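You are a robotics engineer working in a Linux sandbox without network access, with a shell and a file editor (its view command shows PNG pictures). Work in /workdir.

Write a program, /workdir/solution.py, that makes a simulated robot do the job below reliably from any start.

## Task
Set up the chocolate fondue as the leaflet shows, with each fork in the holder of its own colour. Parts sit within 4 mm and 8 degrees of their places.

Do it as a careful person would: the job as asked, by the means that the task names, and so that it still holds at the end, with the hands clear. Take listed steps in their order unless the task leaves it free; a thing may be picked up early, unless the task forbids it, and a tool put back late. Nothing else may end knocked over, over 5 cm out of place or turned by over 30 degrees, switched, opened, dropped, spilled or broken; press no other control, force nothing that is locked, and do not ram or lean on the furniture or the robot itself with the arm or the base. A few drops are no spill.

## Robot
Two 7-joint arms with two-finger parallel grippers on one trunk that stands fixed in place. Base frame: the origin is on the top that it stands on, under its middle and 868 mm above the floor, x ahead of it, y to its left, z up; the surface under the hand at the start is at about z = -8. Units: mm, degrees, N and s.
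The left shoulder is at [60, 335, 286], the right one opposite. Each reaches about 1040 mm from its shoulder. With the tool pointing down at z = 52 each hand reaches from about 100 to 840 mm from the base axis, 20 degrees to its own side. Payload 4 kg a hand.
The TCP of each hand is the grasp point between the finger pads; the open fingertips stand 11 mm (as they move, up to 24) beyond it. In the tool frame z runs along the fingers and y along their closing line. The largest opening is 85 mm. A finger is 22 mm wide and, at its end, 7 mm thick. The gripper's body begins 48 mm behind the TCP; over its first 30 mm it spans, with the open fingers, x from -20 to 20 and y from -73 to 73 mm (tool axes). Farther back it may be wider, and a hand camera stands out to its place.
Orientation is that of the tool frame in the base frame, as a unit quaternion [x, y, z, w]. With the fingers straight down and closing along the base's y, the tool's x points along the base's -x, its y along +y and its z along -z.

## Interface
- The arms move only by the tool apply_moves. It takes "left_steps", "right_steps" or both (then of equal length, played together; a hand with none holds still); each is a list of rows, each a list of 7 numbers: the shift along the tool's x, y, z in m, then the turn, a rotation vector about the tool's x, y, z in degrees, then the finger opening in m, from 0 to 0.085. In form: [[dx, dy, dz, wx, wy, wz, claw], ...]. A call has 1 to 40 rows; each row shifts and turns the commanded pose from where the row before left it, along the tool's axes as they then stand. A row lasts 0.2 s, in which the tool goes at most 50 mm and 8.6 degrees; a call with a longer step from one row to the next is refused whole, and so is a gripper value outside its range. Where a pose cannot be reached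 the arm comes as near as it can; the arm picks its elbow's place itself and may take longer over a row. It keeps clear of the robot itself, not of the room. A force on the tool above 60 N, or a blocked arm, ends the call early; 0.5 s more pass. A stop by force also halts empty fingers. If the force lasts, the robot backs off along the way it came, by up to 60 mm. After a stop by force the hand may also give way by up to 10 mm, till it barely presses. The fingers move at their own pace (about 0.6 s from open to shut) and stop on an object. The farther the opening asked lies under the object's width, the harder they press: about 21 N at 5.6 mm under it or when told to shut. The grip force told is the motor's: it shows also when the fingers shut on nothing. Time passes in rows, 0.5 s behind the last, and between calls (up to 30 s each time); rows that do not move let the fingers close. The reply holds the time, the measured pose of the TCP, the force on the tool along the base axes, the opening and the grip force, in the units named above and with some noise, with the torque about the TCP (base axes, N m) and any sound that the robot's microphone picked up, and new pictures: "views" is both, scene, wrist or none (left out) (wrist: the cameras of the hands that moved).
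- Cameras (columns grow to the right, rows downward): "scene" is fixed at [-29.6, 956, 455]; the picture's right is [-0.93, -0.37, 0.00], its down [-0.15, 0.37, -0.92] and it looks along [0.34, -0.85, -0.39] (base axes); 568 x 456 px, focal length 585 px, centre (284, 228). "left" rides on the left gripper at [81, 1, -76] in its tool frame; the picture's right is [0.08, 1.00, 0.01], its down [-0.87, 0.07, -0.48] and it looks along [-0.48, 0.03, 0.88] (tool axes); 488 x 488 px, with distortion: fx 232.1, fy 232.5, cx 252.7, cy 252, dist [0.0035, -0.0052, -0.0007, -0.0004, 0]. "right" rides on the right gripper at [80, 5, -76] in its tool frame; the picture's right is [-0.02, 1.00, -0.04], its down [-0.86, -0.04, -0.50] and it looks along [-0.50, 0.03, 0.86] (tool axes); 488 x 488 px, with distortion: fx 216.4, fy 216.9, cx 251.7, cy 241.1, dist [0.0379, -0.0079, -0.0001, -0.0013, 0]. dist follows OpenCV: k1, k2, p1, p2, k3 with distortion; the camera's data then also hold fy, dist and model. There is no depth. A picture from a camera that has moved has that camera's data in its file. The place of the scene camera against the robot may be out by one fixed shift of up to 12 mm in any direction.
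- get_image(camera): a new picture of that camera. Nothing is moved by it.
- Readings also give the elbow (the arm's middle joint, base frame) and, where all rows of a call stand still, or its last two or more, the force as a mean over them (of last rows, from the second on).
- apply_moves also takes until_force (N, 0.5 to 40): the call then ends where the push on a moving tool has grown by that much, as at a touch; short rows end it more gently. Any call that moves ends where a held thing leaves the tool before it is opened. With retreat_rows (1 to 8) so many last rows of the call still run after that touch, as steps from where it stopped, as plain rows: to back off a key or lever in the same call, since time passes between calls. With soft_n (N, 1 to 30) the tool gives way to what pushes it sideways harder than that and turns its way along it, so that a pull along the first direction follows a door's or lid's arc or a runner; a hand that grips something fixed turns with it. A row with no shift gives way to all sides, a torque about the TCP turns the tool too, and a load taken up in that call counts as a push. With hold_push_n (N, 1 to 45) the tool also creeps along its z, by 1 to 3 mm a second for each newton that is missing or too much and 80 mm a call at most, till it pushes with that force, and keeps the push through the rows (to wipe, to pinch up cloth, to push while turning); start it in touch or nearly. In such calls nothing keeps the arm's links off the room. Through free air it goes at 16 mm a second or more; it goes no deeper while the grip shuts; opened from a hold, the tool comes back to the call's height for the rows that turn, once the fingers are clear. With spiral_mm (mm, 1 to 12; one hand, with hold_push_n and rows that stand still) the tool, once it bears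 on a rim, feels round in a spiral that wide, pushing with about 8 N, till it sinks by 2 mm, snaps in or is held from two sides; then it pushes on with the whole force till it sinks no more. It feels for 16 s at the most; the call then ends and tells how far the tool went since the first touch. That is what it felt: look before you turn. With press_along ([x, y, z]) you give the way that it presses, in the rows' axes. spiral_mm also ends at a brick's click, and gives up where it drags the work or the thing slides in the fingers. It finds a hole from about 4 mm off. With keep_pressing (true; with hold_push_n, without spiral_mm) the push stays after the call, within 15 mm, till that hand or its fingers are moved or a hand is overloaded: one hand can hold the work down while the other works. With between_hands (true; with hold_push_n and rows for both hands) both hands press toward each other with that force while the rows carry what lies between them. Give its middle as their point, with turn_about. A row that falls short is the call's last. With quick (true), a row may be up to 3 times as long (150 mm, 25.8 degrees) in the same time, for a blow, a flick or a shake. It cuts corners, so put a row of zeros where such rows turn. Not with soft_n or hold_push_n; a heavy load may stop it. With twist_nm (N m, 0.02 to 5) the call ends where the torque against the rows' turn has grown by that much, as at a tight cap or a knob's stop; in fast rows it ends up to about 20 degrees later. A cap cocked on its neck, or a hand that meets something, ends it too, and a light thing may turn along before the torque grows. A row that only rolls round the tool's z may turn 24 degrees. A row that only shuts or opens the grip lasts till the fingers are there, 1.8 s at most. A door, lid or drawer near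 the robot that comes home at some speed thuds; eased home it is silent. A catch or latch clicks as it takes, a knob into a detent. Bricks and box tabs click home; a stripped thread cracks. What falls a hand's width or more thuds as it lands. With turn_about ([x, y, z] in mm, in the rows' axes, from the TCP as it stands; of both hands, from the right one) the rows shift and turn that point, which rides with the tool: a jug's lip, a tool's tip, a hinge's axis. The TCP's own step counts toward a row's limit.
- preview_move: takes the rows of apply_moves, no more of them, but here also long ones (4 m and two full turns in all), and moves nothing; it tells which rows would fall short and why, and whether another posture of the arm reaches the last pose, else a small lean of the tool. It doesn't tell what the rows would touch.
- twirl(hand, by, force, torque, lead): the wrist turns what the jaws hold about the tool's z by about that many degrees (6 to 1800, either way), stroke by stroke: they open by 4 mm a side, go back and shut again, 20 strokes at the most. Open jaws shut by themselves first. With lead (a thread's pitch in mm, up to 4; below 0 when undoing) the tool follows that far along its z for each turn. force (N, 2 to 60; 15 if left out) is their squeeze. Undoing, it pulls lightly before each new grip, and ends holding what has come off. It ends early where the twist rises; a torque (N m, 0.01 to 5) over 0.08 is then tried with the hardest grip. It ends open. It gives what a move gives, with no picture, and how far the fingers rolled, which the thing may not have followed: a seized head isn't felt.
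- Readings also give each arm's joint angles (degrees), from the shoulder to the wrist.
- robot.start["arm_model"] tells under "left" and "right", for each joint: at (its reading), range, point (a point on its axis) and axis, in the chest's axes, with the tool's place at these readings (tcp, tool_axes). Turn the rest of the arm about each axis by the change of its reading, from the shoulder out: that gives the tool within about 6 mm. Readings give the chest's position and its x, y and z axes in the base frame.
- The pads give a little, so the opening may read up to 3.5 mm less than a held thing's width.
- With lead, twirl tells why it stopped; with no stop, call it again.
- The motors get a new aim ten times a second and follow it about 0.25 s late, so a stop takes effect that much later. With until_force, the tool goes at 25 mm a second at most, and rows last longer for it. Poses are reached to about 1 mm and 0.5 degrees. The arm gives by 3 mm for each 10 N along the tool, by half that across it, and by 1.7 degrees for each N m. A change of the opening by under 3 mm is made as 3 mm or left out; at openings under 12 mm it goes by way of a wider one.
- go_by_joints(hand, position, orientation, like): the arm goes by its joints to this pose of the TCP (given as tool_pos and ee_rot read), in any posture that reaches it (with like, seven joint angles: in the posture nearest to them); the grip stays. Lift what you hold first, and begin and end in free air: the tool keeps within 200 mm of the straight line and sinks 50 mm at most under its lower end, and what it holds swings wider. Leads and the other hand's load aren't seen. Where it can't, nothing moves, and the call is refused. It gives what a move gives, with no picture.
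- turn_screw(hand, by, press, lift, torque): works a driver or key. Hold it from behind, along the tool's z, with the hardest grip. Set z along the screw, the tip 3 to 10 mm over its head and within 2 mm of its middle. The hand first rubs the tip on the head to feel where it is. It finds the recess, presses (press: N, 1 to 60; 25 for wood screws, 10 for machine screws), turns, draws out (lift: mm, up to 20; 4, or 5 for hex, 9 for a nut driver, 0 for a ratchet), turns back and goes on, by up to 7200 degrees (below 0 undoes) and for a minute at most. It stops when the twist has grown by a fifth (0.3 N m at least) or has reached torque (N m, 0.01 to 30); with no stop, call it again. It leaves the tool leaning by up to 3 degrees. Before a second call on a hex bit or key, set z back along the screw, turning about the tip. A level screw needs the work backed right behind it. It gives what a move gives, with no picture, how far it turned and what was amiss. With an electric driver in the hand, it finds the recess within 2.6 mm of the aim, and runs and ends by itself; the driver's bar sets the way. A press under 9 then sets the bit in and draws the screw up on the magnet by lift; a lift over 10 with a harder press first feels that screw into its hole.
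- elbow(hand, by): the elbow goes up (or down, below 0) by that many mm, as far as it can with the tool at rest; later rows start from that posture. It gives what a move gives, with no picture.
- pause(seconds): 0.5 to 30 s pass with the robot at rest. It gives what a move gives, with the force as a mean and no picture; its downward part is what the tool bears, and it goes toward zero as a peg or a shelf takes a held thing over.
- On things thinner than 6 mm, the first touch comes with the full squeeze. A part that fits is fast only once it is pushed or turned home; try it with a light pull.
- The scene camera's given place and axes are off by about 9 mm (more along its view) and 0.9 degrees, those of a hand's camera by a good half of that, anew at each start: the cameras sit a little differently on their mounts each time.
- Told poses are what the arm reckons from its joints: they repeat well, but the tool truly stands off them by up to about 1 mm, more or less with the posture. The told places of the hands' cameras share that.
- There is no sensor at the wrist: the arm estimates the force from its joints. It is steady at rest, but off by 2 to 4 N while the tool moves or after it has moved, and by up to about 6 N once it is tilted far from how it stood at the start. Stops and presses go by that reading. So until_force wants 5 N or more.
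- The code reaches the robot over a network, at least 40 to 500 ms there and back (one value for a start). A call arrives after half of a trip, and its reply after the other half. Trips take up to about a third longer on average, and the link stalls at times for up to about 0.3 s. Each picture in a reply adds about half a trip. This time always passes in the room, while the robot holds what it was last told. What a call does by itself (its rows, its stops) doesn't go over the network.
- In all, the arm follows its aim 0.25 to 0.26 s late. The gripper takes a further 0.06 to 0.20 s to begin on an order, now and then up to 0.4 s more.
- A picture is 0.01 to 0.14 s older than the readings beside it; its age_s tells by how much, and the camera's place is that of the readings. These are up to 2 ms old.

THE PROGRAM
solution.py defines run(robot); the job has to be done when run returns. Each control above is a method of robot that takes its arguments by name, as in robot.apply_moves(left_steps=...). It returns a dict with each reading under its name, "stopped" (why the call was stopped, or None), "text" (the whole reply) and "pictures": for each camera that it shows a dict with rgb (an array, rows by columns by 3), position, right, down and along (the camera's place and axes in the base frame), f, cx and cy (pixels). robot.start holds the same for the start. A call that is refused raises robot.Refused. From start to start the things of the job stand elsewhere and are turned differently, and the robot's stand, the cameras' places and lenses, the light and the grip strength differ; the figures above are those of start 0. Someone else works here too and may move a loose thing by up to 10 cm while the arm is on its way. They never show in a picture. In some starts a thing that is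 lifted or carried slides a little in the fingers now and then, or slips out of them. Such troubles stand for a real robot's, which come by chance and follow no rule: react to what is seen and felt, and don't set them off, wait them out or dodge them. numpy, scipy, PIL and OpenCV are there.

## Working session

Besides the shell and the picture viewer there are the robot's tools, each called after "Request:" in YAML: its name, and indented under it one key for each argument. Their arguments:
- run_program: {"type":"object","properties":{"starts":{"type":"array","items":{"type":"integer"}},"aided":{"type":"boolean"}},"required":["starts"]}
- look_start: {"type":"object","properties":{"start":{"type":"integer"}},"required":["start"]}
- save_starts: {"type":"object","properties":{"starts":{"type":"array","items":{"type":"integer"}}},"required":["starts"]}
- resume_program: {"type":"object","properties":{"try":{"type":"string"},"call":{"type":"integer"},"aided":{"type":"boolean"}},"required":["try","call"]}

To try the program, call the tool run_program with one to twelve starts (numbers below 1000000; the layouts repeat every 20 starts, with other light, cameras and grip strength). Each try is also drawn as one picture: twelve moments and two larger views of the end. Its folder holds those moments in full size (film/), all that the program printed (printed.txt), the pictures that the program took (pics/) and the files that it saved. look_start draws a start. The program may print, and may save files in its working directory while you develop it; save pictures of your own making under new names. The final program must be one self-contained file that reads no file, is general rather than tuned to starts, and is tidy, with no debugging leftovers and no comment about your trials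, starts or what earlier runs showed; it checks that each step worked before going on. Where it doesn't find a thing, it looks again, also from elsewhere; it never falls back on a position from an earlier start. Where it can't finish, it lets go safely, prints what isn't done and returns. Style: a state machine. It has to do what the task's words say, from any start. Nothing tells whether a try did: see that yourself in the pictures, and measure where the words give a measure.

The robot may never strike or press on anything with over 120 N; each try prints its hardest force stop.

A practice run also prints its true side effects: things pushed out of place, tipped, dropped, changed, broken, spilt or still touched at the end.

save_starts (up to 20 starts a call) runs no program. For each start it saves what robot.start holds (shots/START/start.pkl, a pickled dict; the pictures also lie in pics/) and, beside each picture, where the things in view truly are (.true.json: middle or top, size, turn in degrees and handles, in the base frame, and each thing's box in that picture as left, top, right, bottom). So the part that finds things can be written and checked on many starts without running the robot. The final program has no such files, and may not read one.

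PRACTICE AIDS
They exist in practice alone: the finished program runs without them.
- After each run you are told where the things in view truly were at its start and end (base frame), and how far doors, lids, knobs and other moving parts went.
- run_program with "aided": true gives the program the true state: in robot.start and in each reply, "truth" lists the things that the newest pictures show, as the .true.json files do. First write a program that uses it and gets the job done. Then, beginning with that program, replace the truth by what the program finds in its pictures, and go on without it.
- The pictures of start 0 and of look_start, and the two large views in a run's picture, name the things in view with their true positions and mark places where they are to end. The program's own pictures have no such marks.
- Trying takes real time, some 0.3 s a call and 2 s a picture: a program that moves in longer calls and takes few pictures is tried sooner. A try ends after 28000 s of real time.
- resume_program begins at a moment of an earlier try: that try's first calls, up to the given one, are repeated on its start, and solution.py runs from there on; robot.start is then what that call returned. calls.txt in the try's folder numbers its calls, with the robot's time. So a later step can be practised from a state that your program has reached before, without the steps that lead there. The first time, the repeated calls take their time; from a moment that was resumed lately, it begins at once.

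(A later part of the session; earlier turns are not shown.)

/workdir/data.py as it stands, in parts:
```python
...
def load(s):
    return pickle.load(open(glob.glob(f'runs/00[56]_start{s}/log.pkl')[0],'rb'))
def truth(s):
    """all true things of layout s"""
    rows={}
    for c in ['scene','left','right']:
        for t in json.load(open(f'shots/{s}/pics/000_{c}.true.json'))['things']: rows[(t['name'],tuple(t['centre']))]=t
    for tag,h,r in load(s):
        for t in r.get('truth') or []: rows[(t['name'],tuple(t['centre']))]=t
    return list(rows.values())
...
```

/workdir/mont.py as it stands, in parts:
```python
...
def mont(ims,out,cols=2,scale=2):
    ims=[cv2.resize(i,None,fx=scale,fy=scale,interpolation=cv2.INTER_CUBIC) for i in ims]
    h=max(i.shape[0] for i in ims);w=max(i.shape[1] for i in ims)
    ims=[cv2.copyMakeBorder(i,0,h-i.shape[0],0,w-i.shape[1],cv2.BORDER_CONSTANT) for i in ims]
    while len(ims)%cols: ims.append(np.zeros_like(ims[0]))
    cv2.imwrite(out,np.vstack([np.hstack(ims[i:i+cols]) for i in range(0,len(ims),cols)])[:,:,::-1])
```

View /workdir/v/a.png

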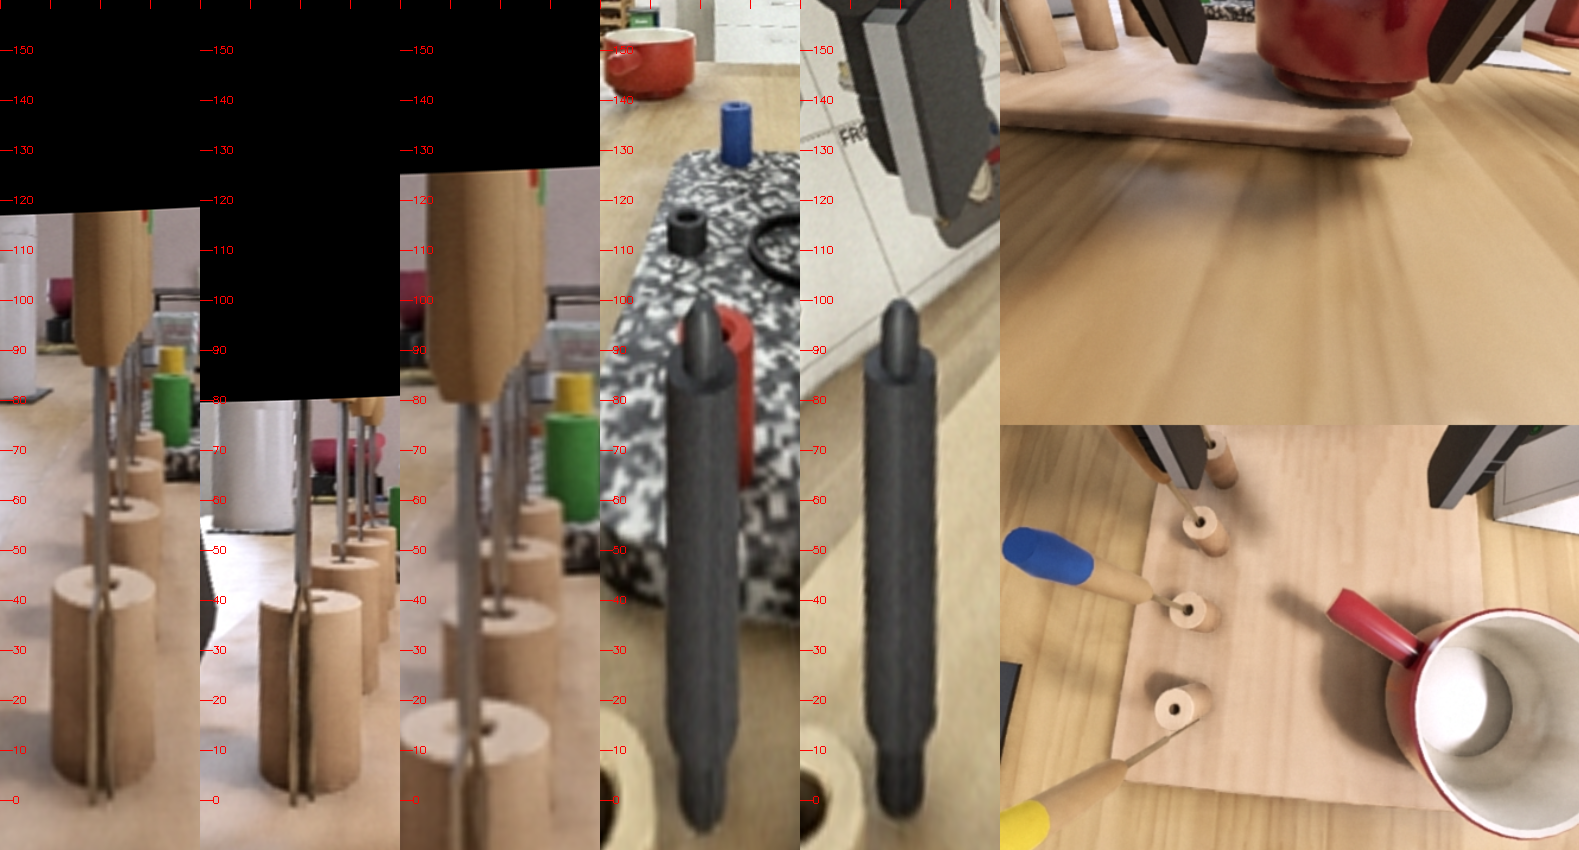

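```bash
cd /workdir && ls && cat lib0.py && cat vis0.py
```

```text
body.py
data.py
lib0.py
m2.py
m3.py
m4.py
m5.py
meas.pkl
meas.py
mont.py
pics
runs
shots
solution.py
start0
truth.pkl
tt.py
v
vis0.py
w13.pkl
import numpy as np, cv2, pickle
from scipy.spatial.transform import Rotation as Rot
DOWN=np.diag([-1.,1,-1])
def frame(yaw,tilt=0,roll=0):
    return Rot.from_euler('ZYX',[yaw,-tilt,roll],degrees=True).as_matrix()@DOWN
def angles(R):
    a=Rot.from_matrix(R@DOWN).as_euler('ZYX',degrees=True); return np.array([a[0],-a[1],a[2]])
CAMOFF=np.array([80.,0,-76])
class Bot:
    def __init__(s,robot):
        s.robot=robot; s.r=robot.start; s.log=[]; s.yaw={}; s.gap={'left':85,'right':85}
        for h,sg in (('left',-1),('right',1)):
            p,R=s.pose(h); az=s.az(h,p,R)
            est=sg*s.r[h+'_joint angles'][6]-180+az
            y=angles(R)[0]; s.yaw[h]=y+360*round((est-y)/360)
    def pose(s,h):
        return np.array(s.r[h+'_tool_pos'],float), Rot.from_quat(s.r[h+'_ee_rot']).as_matrix()
    def az(s,h,p,R):
        w=p-310*R[:,2]-np.array([60,335 if h=='left' else -335,286]); return np.degrees(np.arctan2(w[1],w[0]))
    def rows(s,h,p1,a1,gap,step=40,turn=8,still=1):
        p0,R0=s.pose(h); a0=angles(R0); a0[0]+=360*round((s.yaw[h]-a0[0])/360)
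        a1=np.array(list(a1)+[0,0],float)[:3]; p1=np.array(p1,float)
        n=int(max(1,np.ceil(np.linalg.norm(p1-p0)/step),np.ceil(np.linalg.norm(a1-a0)/turn)))
        rows=[];R=R0
        for i in range(1,n+1):
            Q=frame(*(a0+(a1-a0)*i/n))
            rows.append(list(R.T@(p1-p0)/n/1000)+list(Rot.from_matrix(R.T@Q).as_rotvec(degrees=True))+[gap/1000]); R=Q
        return rows+[[0]*6+[gap/1000]]*still
    def go(s,h,p,a,gap=None,views='none',tag='',step=40,still=1,quiet=False,**k):
        if gap is not None: s.gap[h]=gap
        rows=s.rows(h,p,a,s.gap[h],step=step,still=still)
        while rows:
            s.r=s.robot.apply_moves(**{h+'_steps':rows[:40]},views=views if len(rows)<=40 else 'none',**k); rows=rows[40:]
        s.yaw[h]=a[0]
        q,Q=s.pose(h)
        if not quiet: print(h[0],tag,np.round(p),np.round(a),'err',(q-p).round(1),np.degrees(np.linalg.norm(Rot.from_matrix(Q.T@frame(*a)).as_rotvec())).round(1),s.r['stopped'],np.round(s.r[h+'_joint angles']).astype(int))
        if views!='none': s.log.append((tag,h,s.r))
    def look(s,h,target,dist,yaw,tilt,off=15,tag=''):
        R=frame(yaw,tilt); a=np.radians(30-off)
        p=np.array(target,float)-dist*(R@np.array([-np.sin(a),0,np.cos(a)]))-R@CAMOFF
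        s.go(h,p,(yaw,tilt),views='wrist',tag=tag,still=2)
    def save(s):
        pickle.dump(s.log,open('log.pkl','wb'))
import numpy as np, cv2, pickle
from scipy.optimize import least_squares
from scipy.spatial.transform import Rotation as Rot
class View:
    def __init__(s,pic,corr=np.zeros(6)):
        s.rgb=np.ascontiguousarray(pic['rgb']); s.R0=Rot.from_matrix(np.array([pic['right'],pic['down'],pic['along']]).T).as_matrix(); s.c0=np.array(pic['position'],float)
        s.f=np.array([pic['f'],pic.get('fy',pic['f'])]); s.pp=np.array([pic['cx'],pic['cy']])-0.5; s.dist=np.array(pic.get('dist',np.zeros(5)),float)
        s.gray=s.rgb.astype(np.float32).mean(2); s.set(corr)
    def set(s,corr):
        s.R=s.R0@Rot.from_rotvec(corr[3:6],degrees=True).as_matrix(); s.c=s.c0+s.R0@corr[:3]
    def distort(s,x,y):
        k1,k2,p1,p2,k3=s.dist; r2=np.minimum(x*x+y*y,4.); g=1+r2*(k1+r2*(k2+r2*k3))
        return x*g+2*p1*x*y+p2*(r2+2*x*x), y*g+p1*(r2+2*y*y)+2*p2*x*y
    def project(s,P):
        q=(np.asarray(P)-s.c)@s.R; z=np.maximum(q[...,2],1e-3)
        return np.stack(s.distort(q[...,0]/z,q[...,1]/z),-1)*s.f+s.pp
    def local_rays(s,uv):
        t=(np.asarray(uv,float)-s.pp)/s.f; q=t.copy()
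        for _ in range(6): q+=t-np.stack(s.distort(q[...,0],q[...,1]),-1)
        return np.concatenate([q,np.ones(q.shape[:-1]+(1,))],-1)
    def on_plane(s,uv,z):
        d=s.local_rays(uv)@s.R.T
        return s.c+d*((z-s.c[2])/d[...,2])[...,None]
    def sample(s,img,P):
        uv=s.project(P).astype(np.float32)
        return cv2.remap(img,uv[...,0],uv[...,1],cv2.INTER_LINEAR,borderMode=cv2.BORDER_CONSTANT)
def grid(c,yaw,z,hx,hy,res):
    a=np.radians(yaw); X,Y=np.meshgrid(np.arange(-hx,hx+1e-6,res),np.arange(-hy,hy+1e-6,res))
    return np.stack([c[0]+X*np.cos(a)-Y*np.sin(a),c[1]+X*np.sin(a)+Y*np.cos(a),np.full_like(X,z)],-1)
def match(a,b,pts,half,search,thr=0.7):
    out=[]
    for x,y in pts:
        t=a[y-half:y+half+1,x-half:x+half+1]
        if t.min()<=0 or t.std()<8: out.append((np.nan,np.nan)); continue
        m=half+search; x0,y0=max(x-m,0),max(y-m,0)
        r=cv2.matchTemplate(b[y0:y+m+1,x0:x+m+1],t,cv2.TM_CCOEFF_NORMED)
        _,best,_,(i,j)=cv2.minMaxLoc(r)
        if best<thr or not(0<i<r.shape[1]-1 and 0<j<r.shape[0]-1): out.append((np.nan,np.nan)); continue
        dx=0.5*(r[j,i-1]-r[j,i+1])/(r[j,i-1]-2*best+r[j,i+1]); dy=0.5*(r[j-1,i]-r[j+1,i])/(r[j-1,i]-2*best+r[j+1,i])
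        out.append((x0+i+dx+half,y0+j+dy+half))
    return np.array(out)
def calib(views,c,yaw,z,intr=False,verbose=True):
    corr=np.zeros(6); own=np.zeros((len(views),6)); res=0.7
    f0=views[0].f.copy(); 
    for it,search in enumerate((26,6,3)):
        G=grid(c,yaw,z,150,100,res); O=[v.sample(v.gray,G) for v in views]
        H,W=O[0].shape
        pts=np.array([(x,y) for x in range(int(38/res),W-int(38/res),20) for y in range(int(32/res),H-int(32/res),20)])
        def world(p): return G[0,0]+np.outer(p[:,0],G[0,1]-G[0,0])+np.outer(p[:,1],G[1,0]-G[0,0])
        uv=[views[0].project(world(pts))]+[v.project(world(match(O[0],o,pts,12,search))) for v,o in zip(views[1:],O[1:])]
        rays=np.array([v.local_rays(u) for v,u in zip(views,uv)]); ok=np.isfinite(rays[...,0]); keep=ok.sum(0)>=3; rays=np.nan_to_num(rays[:,keep],nan=1.); ok=ok[:,keep]
        free=it>0
        def fun(x,raw=False):
            P=[]; o=x[8:].reshape(-1,6) if free else own
            for v,r,e in zip(views,rays,o):
                v.set(x[:6]+e); d=(r*[1/(1+x[7]),1/(1+x[7]),1])@v.R.T; P.append((v.c+d*((x[6]-v.c[2])/d[:,2])[:,None])[:,:2])
            P=np.array(P); M=(P*ok[...,None]).sum(0)/ok.sum(0)[:,None]; r=(P-M)[ok].ravel()
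            if raw: return r
            r=r/0.25; r=r/(1+(r/2)**2)**.25
            return np.concatenate([r,x[:3]/5,x[3:6]/.6,[x[7]/(0.02 if intr else 1e-5)],(o/[.35,.35,.35,.06,.06,.06]).ravel()])
        x0=np.concatenate([corr,[z,0],own.ravel() if free else []])
        r=least_squares(fun,x0,x_scale='jac',max_nfev=15); x=r.x; corr=x[:6]; z=x[6]
        if free: own=x[8:].reshape(-1,6)
        e=fun(x,True)
        if verbose: print(it,ok.sum(1),'corr',corr.round(2),'z',z.round(2),'df',x[7].round(4),'med',np.median(abs(e)).round(3))
    if verbose: print(own.round(2)); print('sd',np.sqrt(np.diag(np.linalg.inv(r.jac.T@r.jac)))[:8].round(3))
    return corr,z,own
if __name__=='__main__':
    L=pickle.load(open('runs/004_start0/log.pkl','rb'))
    import time
    for h in ('left','right'):
      for intr in (False,True):
        V=[View(r['pictures'][h]) for t,c,r in L if c==h]
        t=time.time(); corr,z,own=calib(V,(283,75),-87,22,intr); print(time.time()-t)
```

```bash
cd /workdir && cat body.py data.py mont.py m2.py m5.py tt.py; ls runs; ls runs/005_start0 runs/005_start0/pics | head -80
```

```text
def run(robot):
    b=Bot(robot)
    def cam(h,c,yaw,tilt,tag):
        b.go(h,np.array(c,float)-frame(yaw,tilt)@CAMOFF,(yaw,tilt),views='wrist',tag=tag,still=2)
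    c=np.array([301,76,25.])
    def look(h,d,yaw,tilt,tag):
        R=frame(yaw,tilt); a=np.radians(15)
        cam(h,c-d*(R@np.array([-np.sin(a),0,np.cos(a)])),yaw,tilt,tag)
    b.go('right',[350,-50,260],(0,0))
    for d,yaw,tilt in [(250,5,-10),(200,5,25),(215,-40,-22),(200,-85,10),(230,-130,-20),(200,-175,25)]:
        look('right',d,yaw,tilt,'cal')
    b.go('right',[320,-100,280],(-180,0))
    b.go('right',[300,-440,280],(-270,0))
    cam('right',[263,-400,200],-270,20,'fork')
    b.go('right',[300,-440,250],(-270,30))
    cam('right',[280,-450,110],-270,30,'fork')
    cam('right',[290,-430,75],-270,30,'fork')
    cam('right',[420,-450,75],-270,35,'pot')
    cam('right',[420,-450,60],-270,35,'pot')
    b.go('right',[400,-420,250],(-270,30))
    cam('right',[400,-300,200],-270,0,'pot')
    cam('right',[330,-250,220],-270,-10,'pot')
    b.save()
import pickle,glob,json,re,numpy as np
def load(s):
    return pickle.load(open(glob.glob(f'runs/00[56]_start{s}/log.pkl')[0],'rb'))
def truth(s):
    """all true things of layout s"""
    rows={}
    for c in ['scene','left','right']:
        for t in json.load(open(f'shots/{s}/pics/000_{c}.true.json'))['things']: rows[(t['name'],tuple(t['centre']))]=t
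    for tag,h,r in load(s):
        for t in r.get('truth') or []: rows[(t['name'],tuple(t['centre']))]=t
    return list(rows.values())
if __name__=='__main__':
    pickle.dump({s:truth(s) for s in range(20)},open('truth.pkl','wb'))
import sys,cv2,numpy as np,pickle
def mont(ims,out,cols=2,scale=2):
    ims=[cv2.resize(i,None,fx=scale,fy=scale,interpolation=cv2.INTER_CUBIC) for i in ims]
    h=max(i.shape[0] for i in ims);w=max(i.shape[1] for i in ims)
    ims=[cv2.copyMakeBorder(i,0,h-i.shape[0],0,w-i.shape[1],cv2.BORDER_CONSTANT) for i in ims]
    while len(ims)%cols: ims.append(np.zeros_like(ims[0]))
    cv2.imwrite(out,np.vstack([np.hstack(ims[i:i+cols]) for i in range(0,len(ims),cols)])[:,:,::-1])
from vis0 import *
from mont import mont
VV,V3,CORR=pickle.load(open('meas.pkl','rb'))
def crop(v,P,half,out=480):
    u=v.project(np.array(P,float)); 
    M=np.array([[-out/2/half,0,out/2+u[0]*out/2/half],[0,-out/2/half,out/2+u[1]*out/2/half]])
    return cv2.warpAffine(v.rgb,M,(out,out),flags=cv2.INTER_CUBIC)
def edges(v,P,T,reach):
    uv=v.project(P); t=v.project(P+0.1*T)-uv; t/=np.linalg.norm(t,axis=1)[:,None]; n=np.c_[t[:,1],-t[:,0]]
    k=np.arange(-reach-1,reach+1.01,0.25); S=(uv[:,None]+n[:,None]*k[None,:,None]).astype(np.float32)
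    I=cv2.remap(np.sqrt(v.rgb.astype(np.float32)*255),S[...,0],S[...,1],cv2.INTER_CUBIC,borderMode=cv2.BORDER_REPLICATE)
    g=np.linalg.norm(I[:,4:]-I[:,:-4],axis=2); kk=k[2:-2]; i=np.argmax(g*np.exp(-.5*(kk/reach)**2),1); r=np.arange(len(P))
    ok=(i>0)&(i<len(kk)-1)&(uv.min(1)>3)&(uv.max(1)<484); i=np.clip(i,1,len(kk)-2); ok&=(g[r,i]>=g[r,i-1]-.5)&(g[r,i]>=g[r,i+1]-.5)&(g[r,i]>3)
    return uv+n*kk[i][:,None],n,ok
def circ(x,a): return np.c_[x[0]+x[3]*np.cos(a),x[1]+x[3]*np.sin(a),x[2]+0*a]
def fitc(V,x,reaches=(3,2,1.5,1.5),fixz=False,far=None):
    x=np.array(x,float); a=np.linspace(0,2*np.pi,60,endpoint=False); T=np.c_[-np.sin(a),np.cos(a),0*a]; z0=x[2]
    for re in reaches:
        E=[list(edges(v,circ(x,a),T,re)) for v in V]
        if far is not None:
            for v,e in zip(V,E): e[2]&=(((circ(x,a)-v.c)[:,:2]*np.c_[np.cos(a),np.sin(a)]).sum(1)>0)==far
        f=lambda x: np.concatenate([((v.project(circ(x,a))-u)*n).sum(1)[ok] for v,(u,n,ok) in zip(V,E)]+[[(x[2]-z0)*(100 if fixz else 0.01)]])
        r=least_squares(f,x,loss='cauchy',f_scale=0.3); x=r.x
    return x.round(2),np.median(abs(r.fun)).round(2),len(r.fun)
if __name__=='__main__':
    V=VV['left']
    ims=[]
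    for z in (22,28,36,61):
        G=grid((283,75),-87,z,140,90,0.3)
        im=np.median([v.sample(v.rgb,G) for v in V+VV['right']],0).astype(np.uint8)[::-1].copy()
        for x in range(-140,141,20): cv2.line(im,(int((x+140)/.3),0),(int((x+140)/.3),8),(255,0,0)); cv2.putText(im,str(x),(int((x+140)/.3)-10,20),0,.4,(255,0,0))
        for y in range(-80,81,20): cv2.line(im,(0,int((90-y)/.3)),(8,int((90-y)/.3)),(255,0,0)); cv2.putText(im,str(y),(10,int((90-y)/.3)+4),0,.4,(255,0,0))
        ims.append(im)
    mont(ims,'v/a.png',2,1)
from m2 import *
L=pickle.load(open('runs/007_start13/log.pkl','rb'))
V=[View(r['pictures'][c]) for t,c,r in L if t=='cal']; corr,z,own=calib(V,(301,76),-88,25,verbose=False); print(corr,z)
W=[View(r['pictures'][c],corr) for t,c,r in L if t!='cal']
def side(v,c,z0,z1,w,res,zb):
    d=np.array(c)-v.c[:2]; d/=np.linalg.norm(d); n=np.array([d[1],-d[0],0])
    X,Z=np.meshgrid(np.arange(-w,w,res),np.arange(z1,z0,-res)); P=np.array([*c,zb])+X[...,None]*n+Z[...,None]*[0,0,1]
    uv=v.project(P).astype(np.float32); im=cv2.remap(v.rgb,uv[...,0],uv[...,1],cv2.INTER_CUBIC)
    for z in range(0,int(z1),10): cv2.line(im,(0,int((z1-z)/res)),(12,int((z1-z)/res)),(255,0,0)); cv2.putText(im,str(z),(12,int((z1-z)/res)+3),0,.35,(255,0,0))
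    for x in range(-int(w)//10*10,int(w),10): cv2.line(im,(int((x+w)/res),0),(int((x+w)/res),8),(255,0,0))
    return im
zb=z-18.2*.97
ims=[side(W[1],(263,-304),-10,160,20,.2,zb),side(W[2],(263,-304),-10,160,20,.2,zb),side(W[1],(260,-232),-10,160,20,.2,zb),side(V3[8],(313,238),-10,160,20,.2,3.6),side(V3[8],(378,233),-10,160,20,.2,3.6)]
a=np.hstack(ims); b=np.vstack([W[4].rgb[::-1,::-1][100:-30],W[6].rgb[::-1,::-1][100:-30]])
b=cv2.resize(b,None,fx=a.shape[0]/b.shape[0],fy=a.shape[0]/b.shape[0])
mont([np.hstack([a,b[:a.shape[0]]])],'v/a.png',1,1)
pickle.dump(W,open('w13.pkl','wb'))
import json,pickle,sys
for s in range(20):
    T={}
    seen=set()
    rows=[]
    for c in ['scene','left','right']:
        for t in json.load(open(f'shots/{s}/pics/000_{c}.true.json'))['things']:
            k=(t['name'],tuple(t['centre']))
            if k in seen: continue
            seen.add(k); rows.append(t)
    d=pickle.load(open(f'shots/{s}/start.pkl','rb'))
    print('START',s,d['left_tool_pos'],d['right_tool_pos'],'scene',d['pictures']['scene']['position'])
    o=[]
    for t in sorted(rows,key=lambda t:t['name']):
        if 'size' in t and 'orange' not in t['name']:
            o.append(f"{t['name'].replace('dipping ','').replace('chocolate ','').replace('fuel paste ','')}{tuple(int(v) for v in t['centre'][:2])}z{tuple(int(v) for v in t['foot_top_z'])}s{tuple(int(v) for v in t['size'][:2])}y{int(t['yaw'])}".replace(' ',''))
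    print('  ',' '.join(o))
002_start0
003_start0
004_start0
005_start0
005_start1
005_start2
005_start3
005_start4
005_start5
005_start6
005_start7
005_start8
005_start9
006_start10
006_start11
006_start12
006_start13
006_start14
006_start15
006_start16
006_start17
006_start18
006_start19
007_start13
runs/005_start0:
calls.txt
film
film.png
log.pkl
pics
printed.txt
solution.py

runs/005_start0/pics:
000_left.json
000_left.png
000_right.json
000_right.png
000_scene.json
000_scene.png
004_left.json
004_left.png
005_left.json
005_left.png
006_left.json
006_left.png
008_left.json
008_left.png
009_left.json
009_left.png
011_left.json
011_left.png
012_left.json
012_left.png
017_left.json
017_left.png
018_left.json
018_left.png
019_left.json
019_left.png
021_left.json
021_left.png
022_left.json
022_left.png
023_left.json
023_left.png
027_right.json
027_right.png
029_right.json
029_right.png
030_right.json
030_right.png
032_right.json
032_right.png
033_right.json
033_right.png
035_right.json
035_right.png
039_right.json
039_right.png
040_right.json
040_right.png
042_right.json
042_right.png
043_right.json
043_right.png
044_right.json
044_right.png
046_right.json
046_right.png
```

View /workdir/start0/pics/000_scene.png

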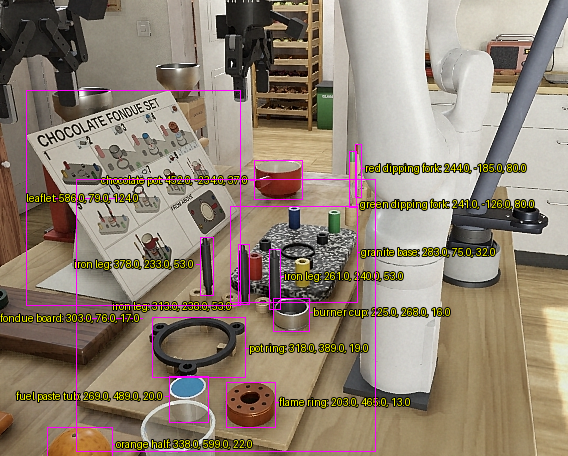

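```bash
cd /workdir && cat > sv.py <<'E'
import sys
from data import load
from mont import mont
s=int(sys.argv[1]); L=load(s)
ims=[r['pictures'][h]['rgb'] for t,h,r in L if t=='zone']
mont(ims,'v/a.png',4,1)
E
python3 sv.py 0; python3 - <<'E'
import pickle
T=pickle.load(open('/workdir/truth.pkl','rb'))
for t in T[0]: print(t)
E
cat runs/005_start0/printed.txt | head -60
```

```text
{'name': 'burner cup', 'centre': [225.0, 268.0, 16.0], 'size': [51.0, 51.0, 26.0], 'yaw': 160.0, 'tilt': 0, 'foot_top_z': [4.0, 29.0]}
{'name': 'fuel paste tub', 'centre': [269.0, 489.0, 20.0], 'size': [42.0, 42.0, 34.0], 'yaw': 49.0, 'tilt': 0, 'foot_top_z': [4.0, 37.0]}
{'name': 'flame ring', 'centre': [203.0, 465.0, 13.0], 'size': [56.0, 56.0, 19.0], 'yaw': -59.0, 'tilt': 0, 'foot_top_z': [4.0, 22.0]}
{'name': 'iron leg', 'centre': [261.0, 240.0, 53.0], 'size': [15.0, 15.0, 99.0], 'yaw': -100.0, 'tilt': 0, 'foot_top_z': [4.0, 102.0]}
{'name': 'iron leg', 'centre': [313.0, 238.0, 53.0], 'size': [15.0, 15.0, 99.0], 'yaw': -110.0, 'tilt': 0, 'foot_top_z': [4.0, 102.0]}
{'name': 'iron leg', 'centre': [378.0, 233.0, 53.0], 'size': [15.0, 15.0, 99.0], 'yaw': -121.0, 'tilt': 0, 'foot_top_z': [4.0, 102.0]}
{'name': 'pot ring', 'centre': [318.0, 389.0, 19.0], 'size': [129.0, 127.0, 8.0], 'yaw': 20.0, 'tilt': 0, 'foot_top_z': [15.0, 23.0]}
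{'name': 'chocolate pot', 'centre': [452.0, -234.0, 37.0], 'size': [163.0, 106.0, 67.0], 'yaw': 86.0, 'tilt': 0, 'foot_top_z': [4.0, 71.0]}
{'name': 'green dipping fork', 'centre': [241.0, -126.0, 80.0], 'size': [13.0, 13.0, 153.0], 'yaw': 170.0, 'tilt': 0, 'foot_top_z': [4.0, 157.0]}
{'name': 'red dipping fork', 'centre': [244.0, -185.0, 80.0], 'size': [13.0, 13.0, 153.0], 'yaw': -87.0, 'tilt': 0, 'foot_top_z': [4.0, 157.0]}
{'name': 'nutcracker lever', 'centre': [639.0, 396.0, 211.0], 'handles': [[593.0, 393.0, 298.0]], 'moves': 'turns', 'axis': [0.06, -1.0, 0.0], 'pivot': [721.0, 401.0, 59.0], 'now': -0.0, 'shut_open': [0.0, 62.0]}
{'name': 'citrus press lever', 'centre': [630.0, 646.0, 332.0], 'handles': [[581.0, 643.0, 442.0]], 'moves': 'turns', 'axis': [0.06, -1.0, 0.0], 'pivot': [704.0, 650.0, 178.0], 'now': -0.0, 'shut_open': [0.0, 65.0]}
{'name': 'granite base', 'centre': [283.0, 75.0, 32.0], 'size': [267.0, 168.0, 57.0], 'yaw': -87.0, 'tilt': 0, 'foot_top_z': [4.0, 61.0]}
{'name': 'leaflet', 'centre': [586.0, 79.0, 124.0], 'size': [420.0, 193.0, 265.0], 'yaw': -89.0, 'tilt': 0, 'foot_top_z': [-8.0, 257.0]}
{'name': 'fondue board', 'centre': [303.0, 76.0, 17.0], 'size': [870.0, 267.0, 51.0], 'yaw': -87.0, 'tilt': 0, 'foot_top_z': [-8.0, 43.0]}
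{'name': 'orange half', 'centre': [338.0, 599.0, 22.0], 'size': [65.0, 65.0, 34.0], 'yaw': 93.0, 'tilt': 0, 'foot_top_z': [5.0, 39.0]}
{'name': 'blue dipping fork', 'centre': [248.0, -244.0, 80.0], 'size': [13.0, 13.0, 153.0], 'yaw': -87.0, 'tilt': 0, 'foot_top_z': [4.0, 157.0]}
{'name': 'yellow dipping fork', 'centre': [251.0, -303.0, 80.0], 'size': [13.0, 13.0, 153.0], 'yaw': -87.0, 'tilt': 0, 'foot_top_z': [4.0, 157.0]}
{'name': 'oat flaker crank', 'centre': [726.0, -390.0, 89.0], 'handles': [[727.0, -404.0, 70.0]], 'moves': 'turns', 'axis': [-0.06, 1.0, 0.0], 'pivot': [723.0, -346.0, 170.0], 'now': 0.0, 'shut_open': [0.0, 360.0]}
{'name': 'nutcracker', 'centre': [606.0, 394.0, 31.0], 'size': [125.0, 303.0, 78.0], 'yaw': -87.0, 'tilt': 0, 'foot_top_z': [-8.0, 70.0]}
{'name': 'juice glass', 'centre': [223.0, 582.0, 33.0], 'size': [70.0, 70.0, 82.0], 'yaw': 93.0, 'tilt': 0, 'foot_top_z': [-8.0, 74.0]}
{'name': 'breakfast board', 'centre': [334.0, 667.0, -2.0], 'size': [243.0, 95.0, 13.0], 'yaw': 93.0, 'tilt': 0, 'foot_top_z': [-8.0, 5.0]}
{'name': 'orange half', 'centre': [333.0, 678.0, 22.0], 'size': [65.0, 65.0, 34.0], 'yaw': 93.0, 'tilt': 0, 'foot_top_z': [5.0, 39.0]}
{'name': 'juice glass', 'centre': [217.0, 682.0, 33.0], 'size': [70.0, 70.0, 82.0], 'yaw': 93.0, 'tilt': 0, 'foot_top_z': [-8.0, 74.0]}
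r  [ 380 -330  330] [-70   0] err [-0.2 -0.6  0.3] 0.1 None [ 22   1  23 101   0  78 111]
l  [360 300 300] [-110    0] err [-0.1 -0.1  0.5] 0.5 None [ 18   0  12 108   0  72 -76]
[26.4, 51.4, -64.3, 98.4, 46.1, 89.4, -10.6] [355.0, 194.1, 552.8]
l  [320. 155. 220.] [-100    0] err [ 0.7 -0.1  0.2] 0.3 None [  -1   10  -39  116    8   57 -123]
[-0.6, 10.2, -39.5, 115.5, 8.0, 56.9, -122.6] [131.0, 338.0, 701.0] [320.6, 154.8, 219.9]
l  [380 430 330] [-70   0] err [0.3 0.7 0.5] 0.1 None [-28   4 -11  98   1  78 -93]
r  [350 -50 260] [0 0] err [0.6 0.8 1.1] 0.4 None [ 46  16   4  97  -1  68 137]
[73.4, 51.8, 50.5, 78.2, -46.5, 92.9, -13.1] [163.0, -12.0, 542.1]
r  [320.  -5. 260.] [-90   0] err [0.1 0.7 0.7] 0.2 None [ 83  20  44  96 -15  70  54]
[74.4, 18.5, 31.3, 95.5, -10.1, 68.9, 49.3] [103.1, -200.0, 683.9] [320.3, -4.7, 260.0]
[35.7, -15.9, 53.9, 128.3, 3.8, 64.2, 105.3]
```

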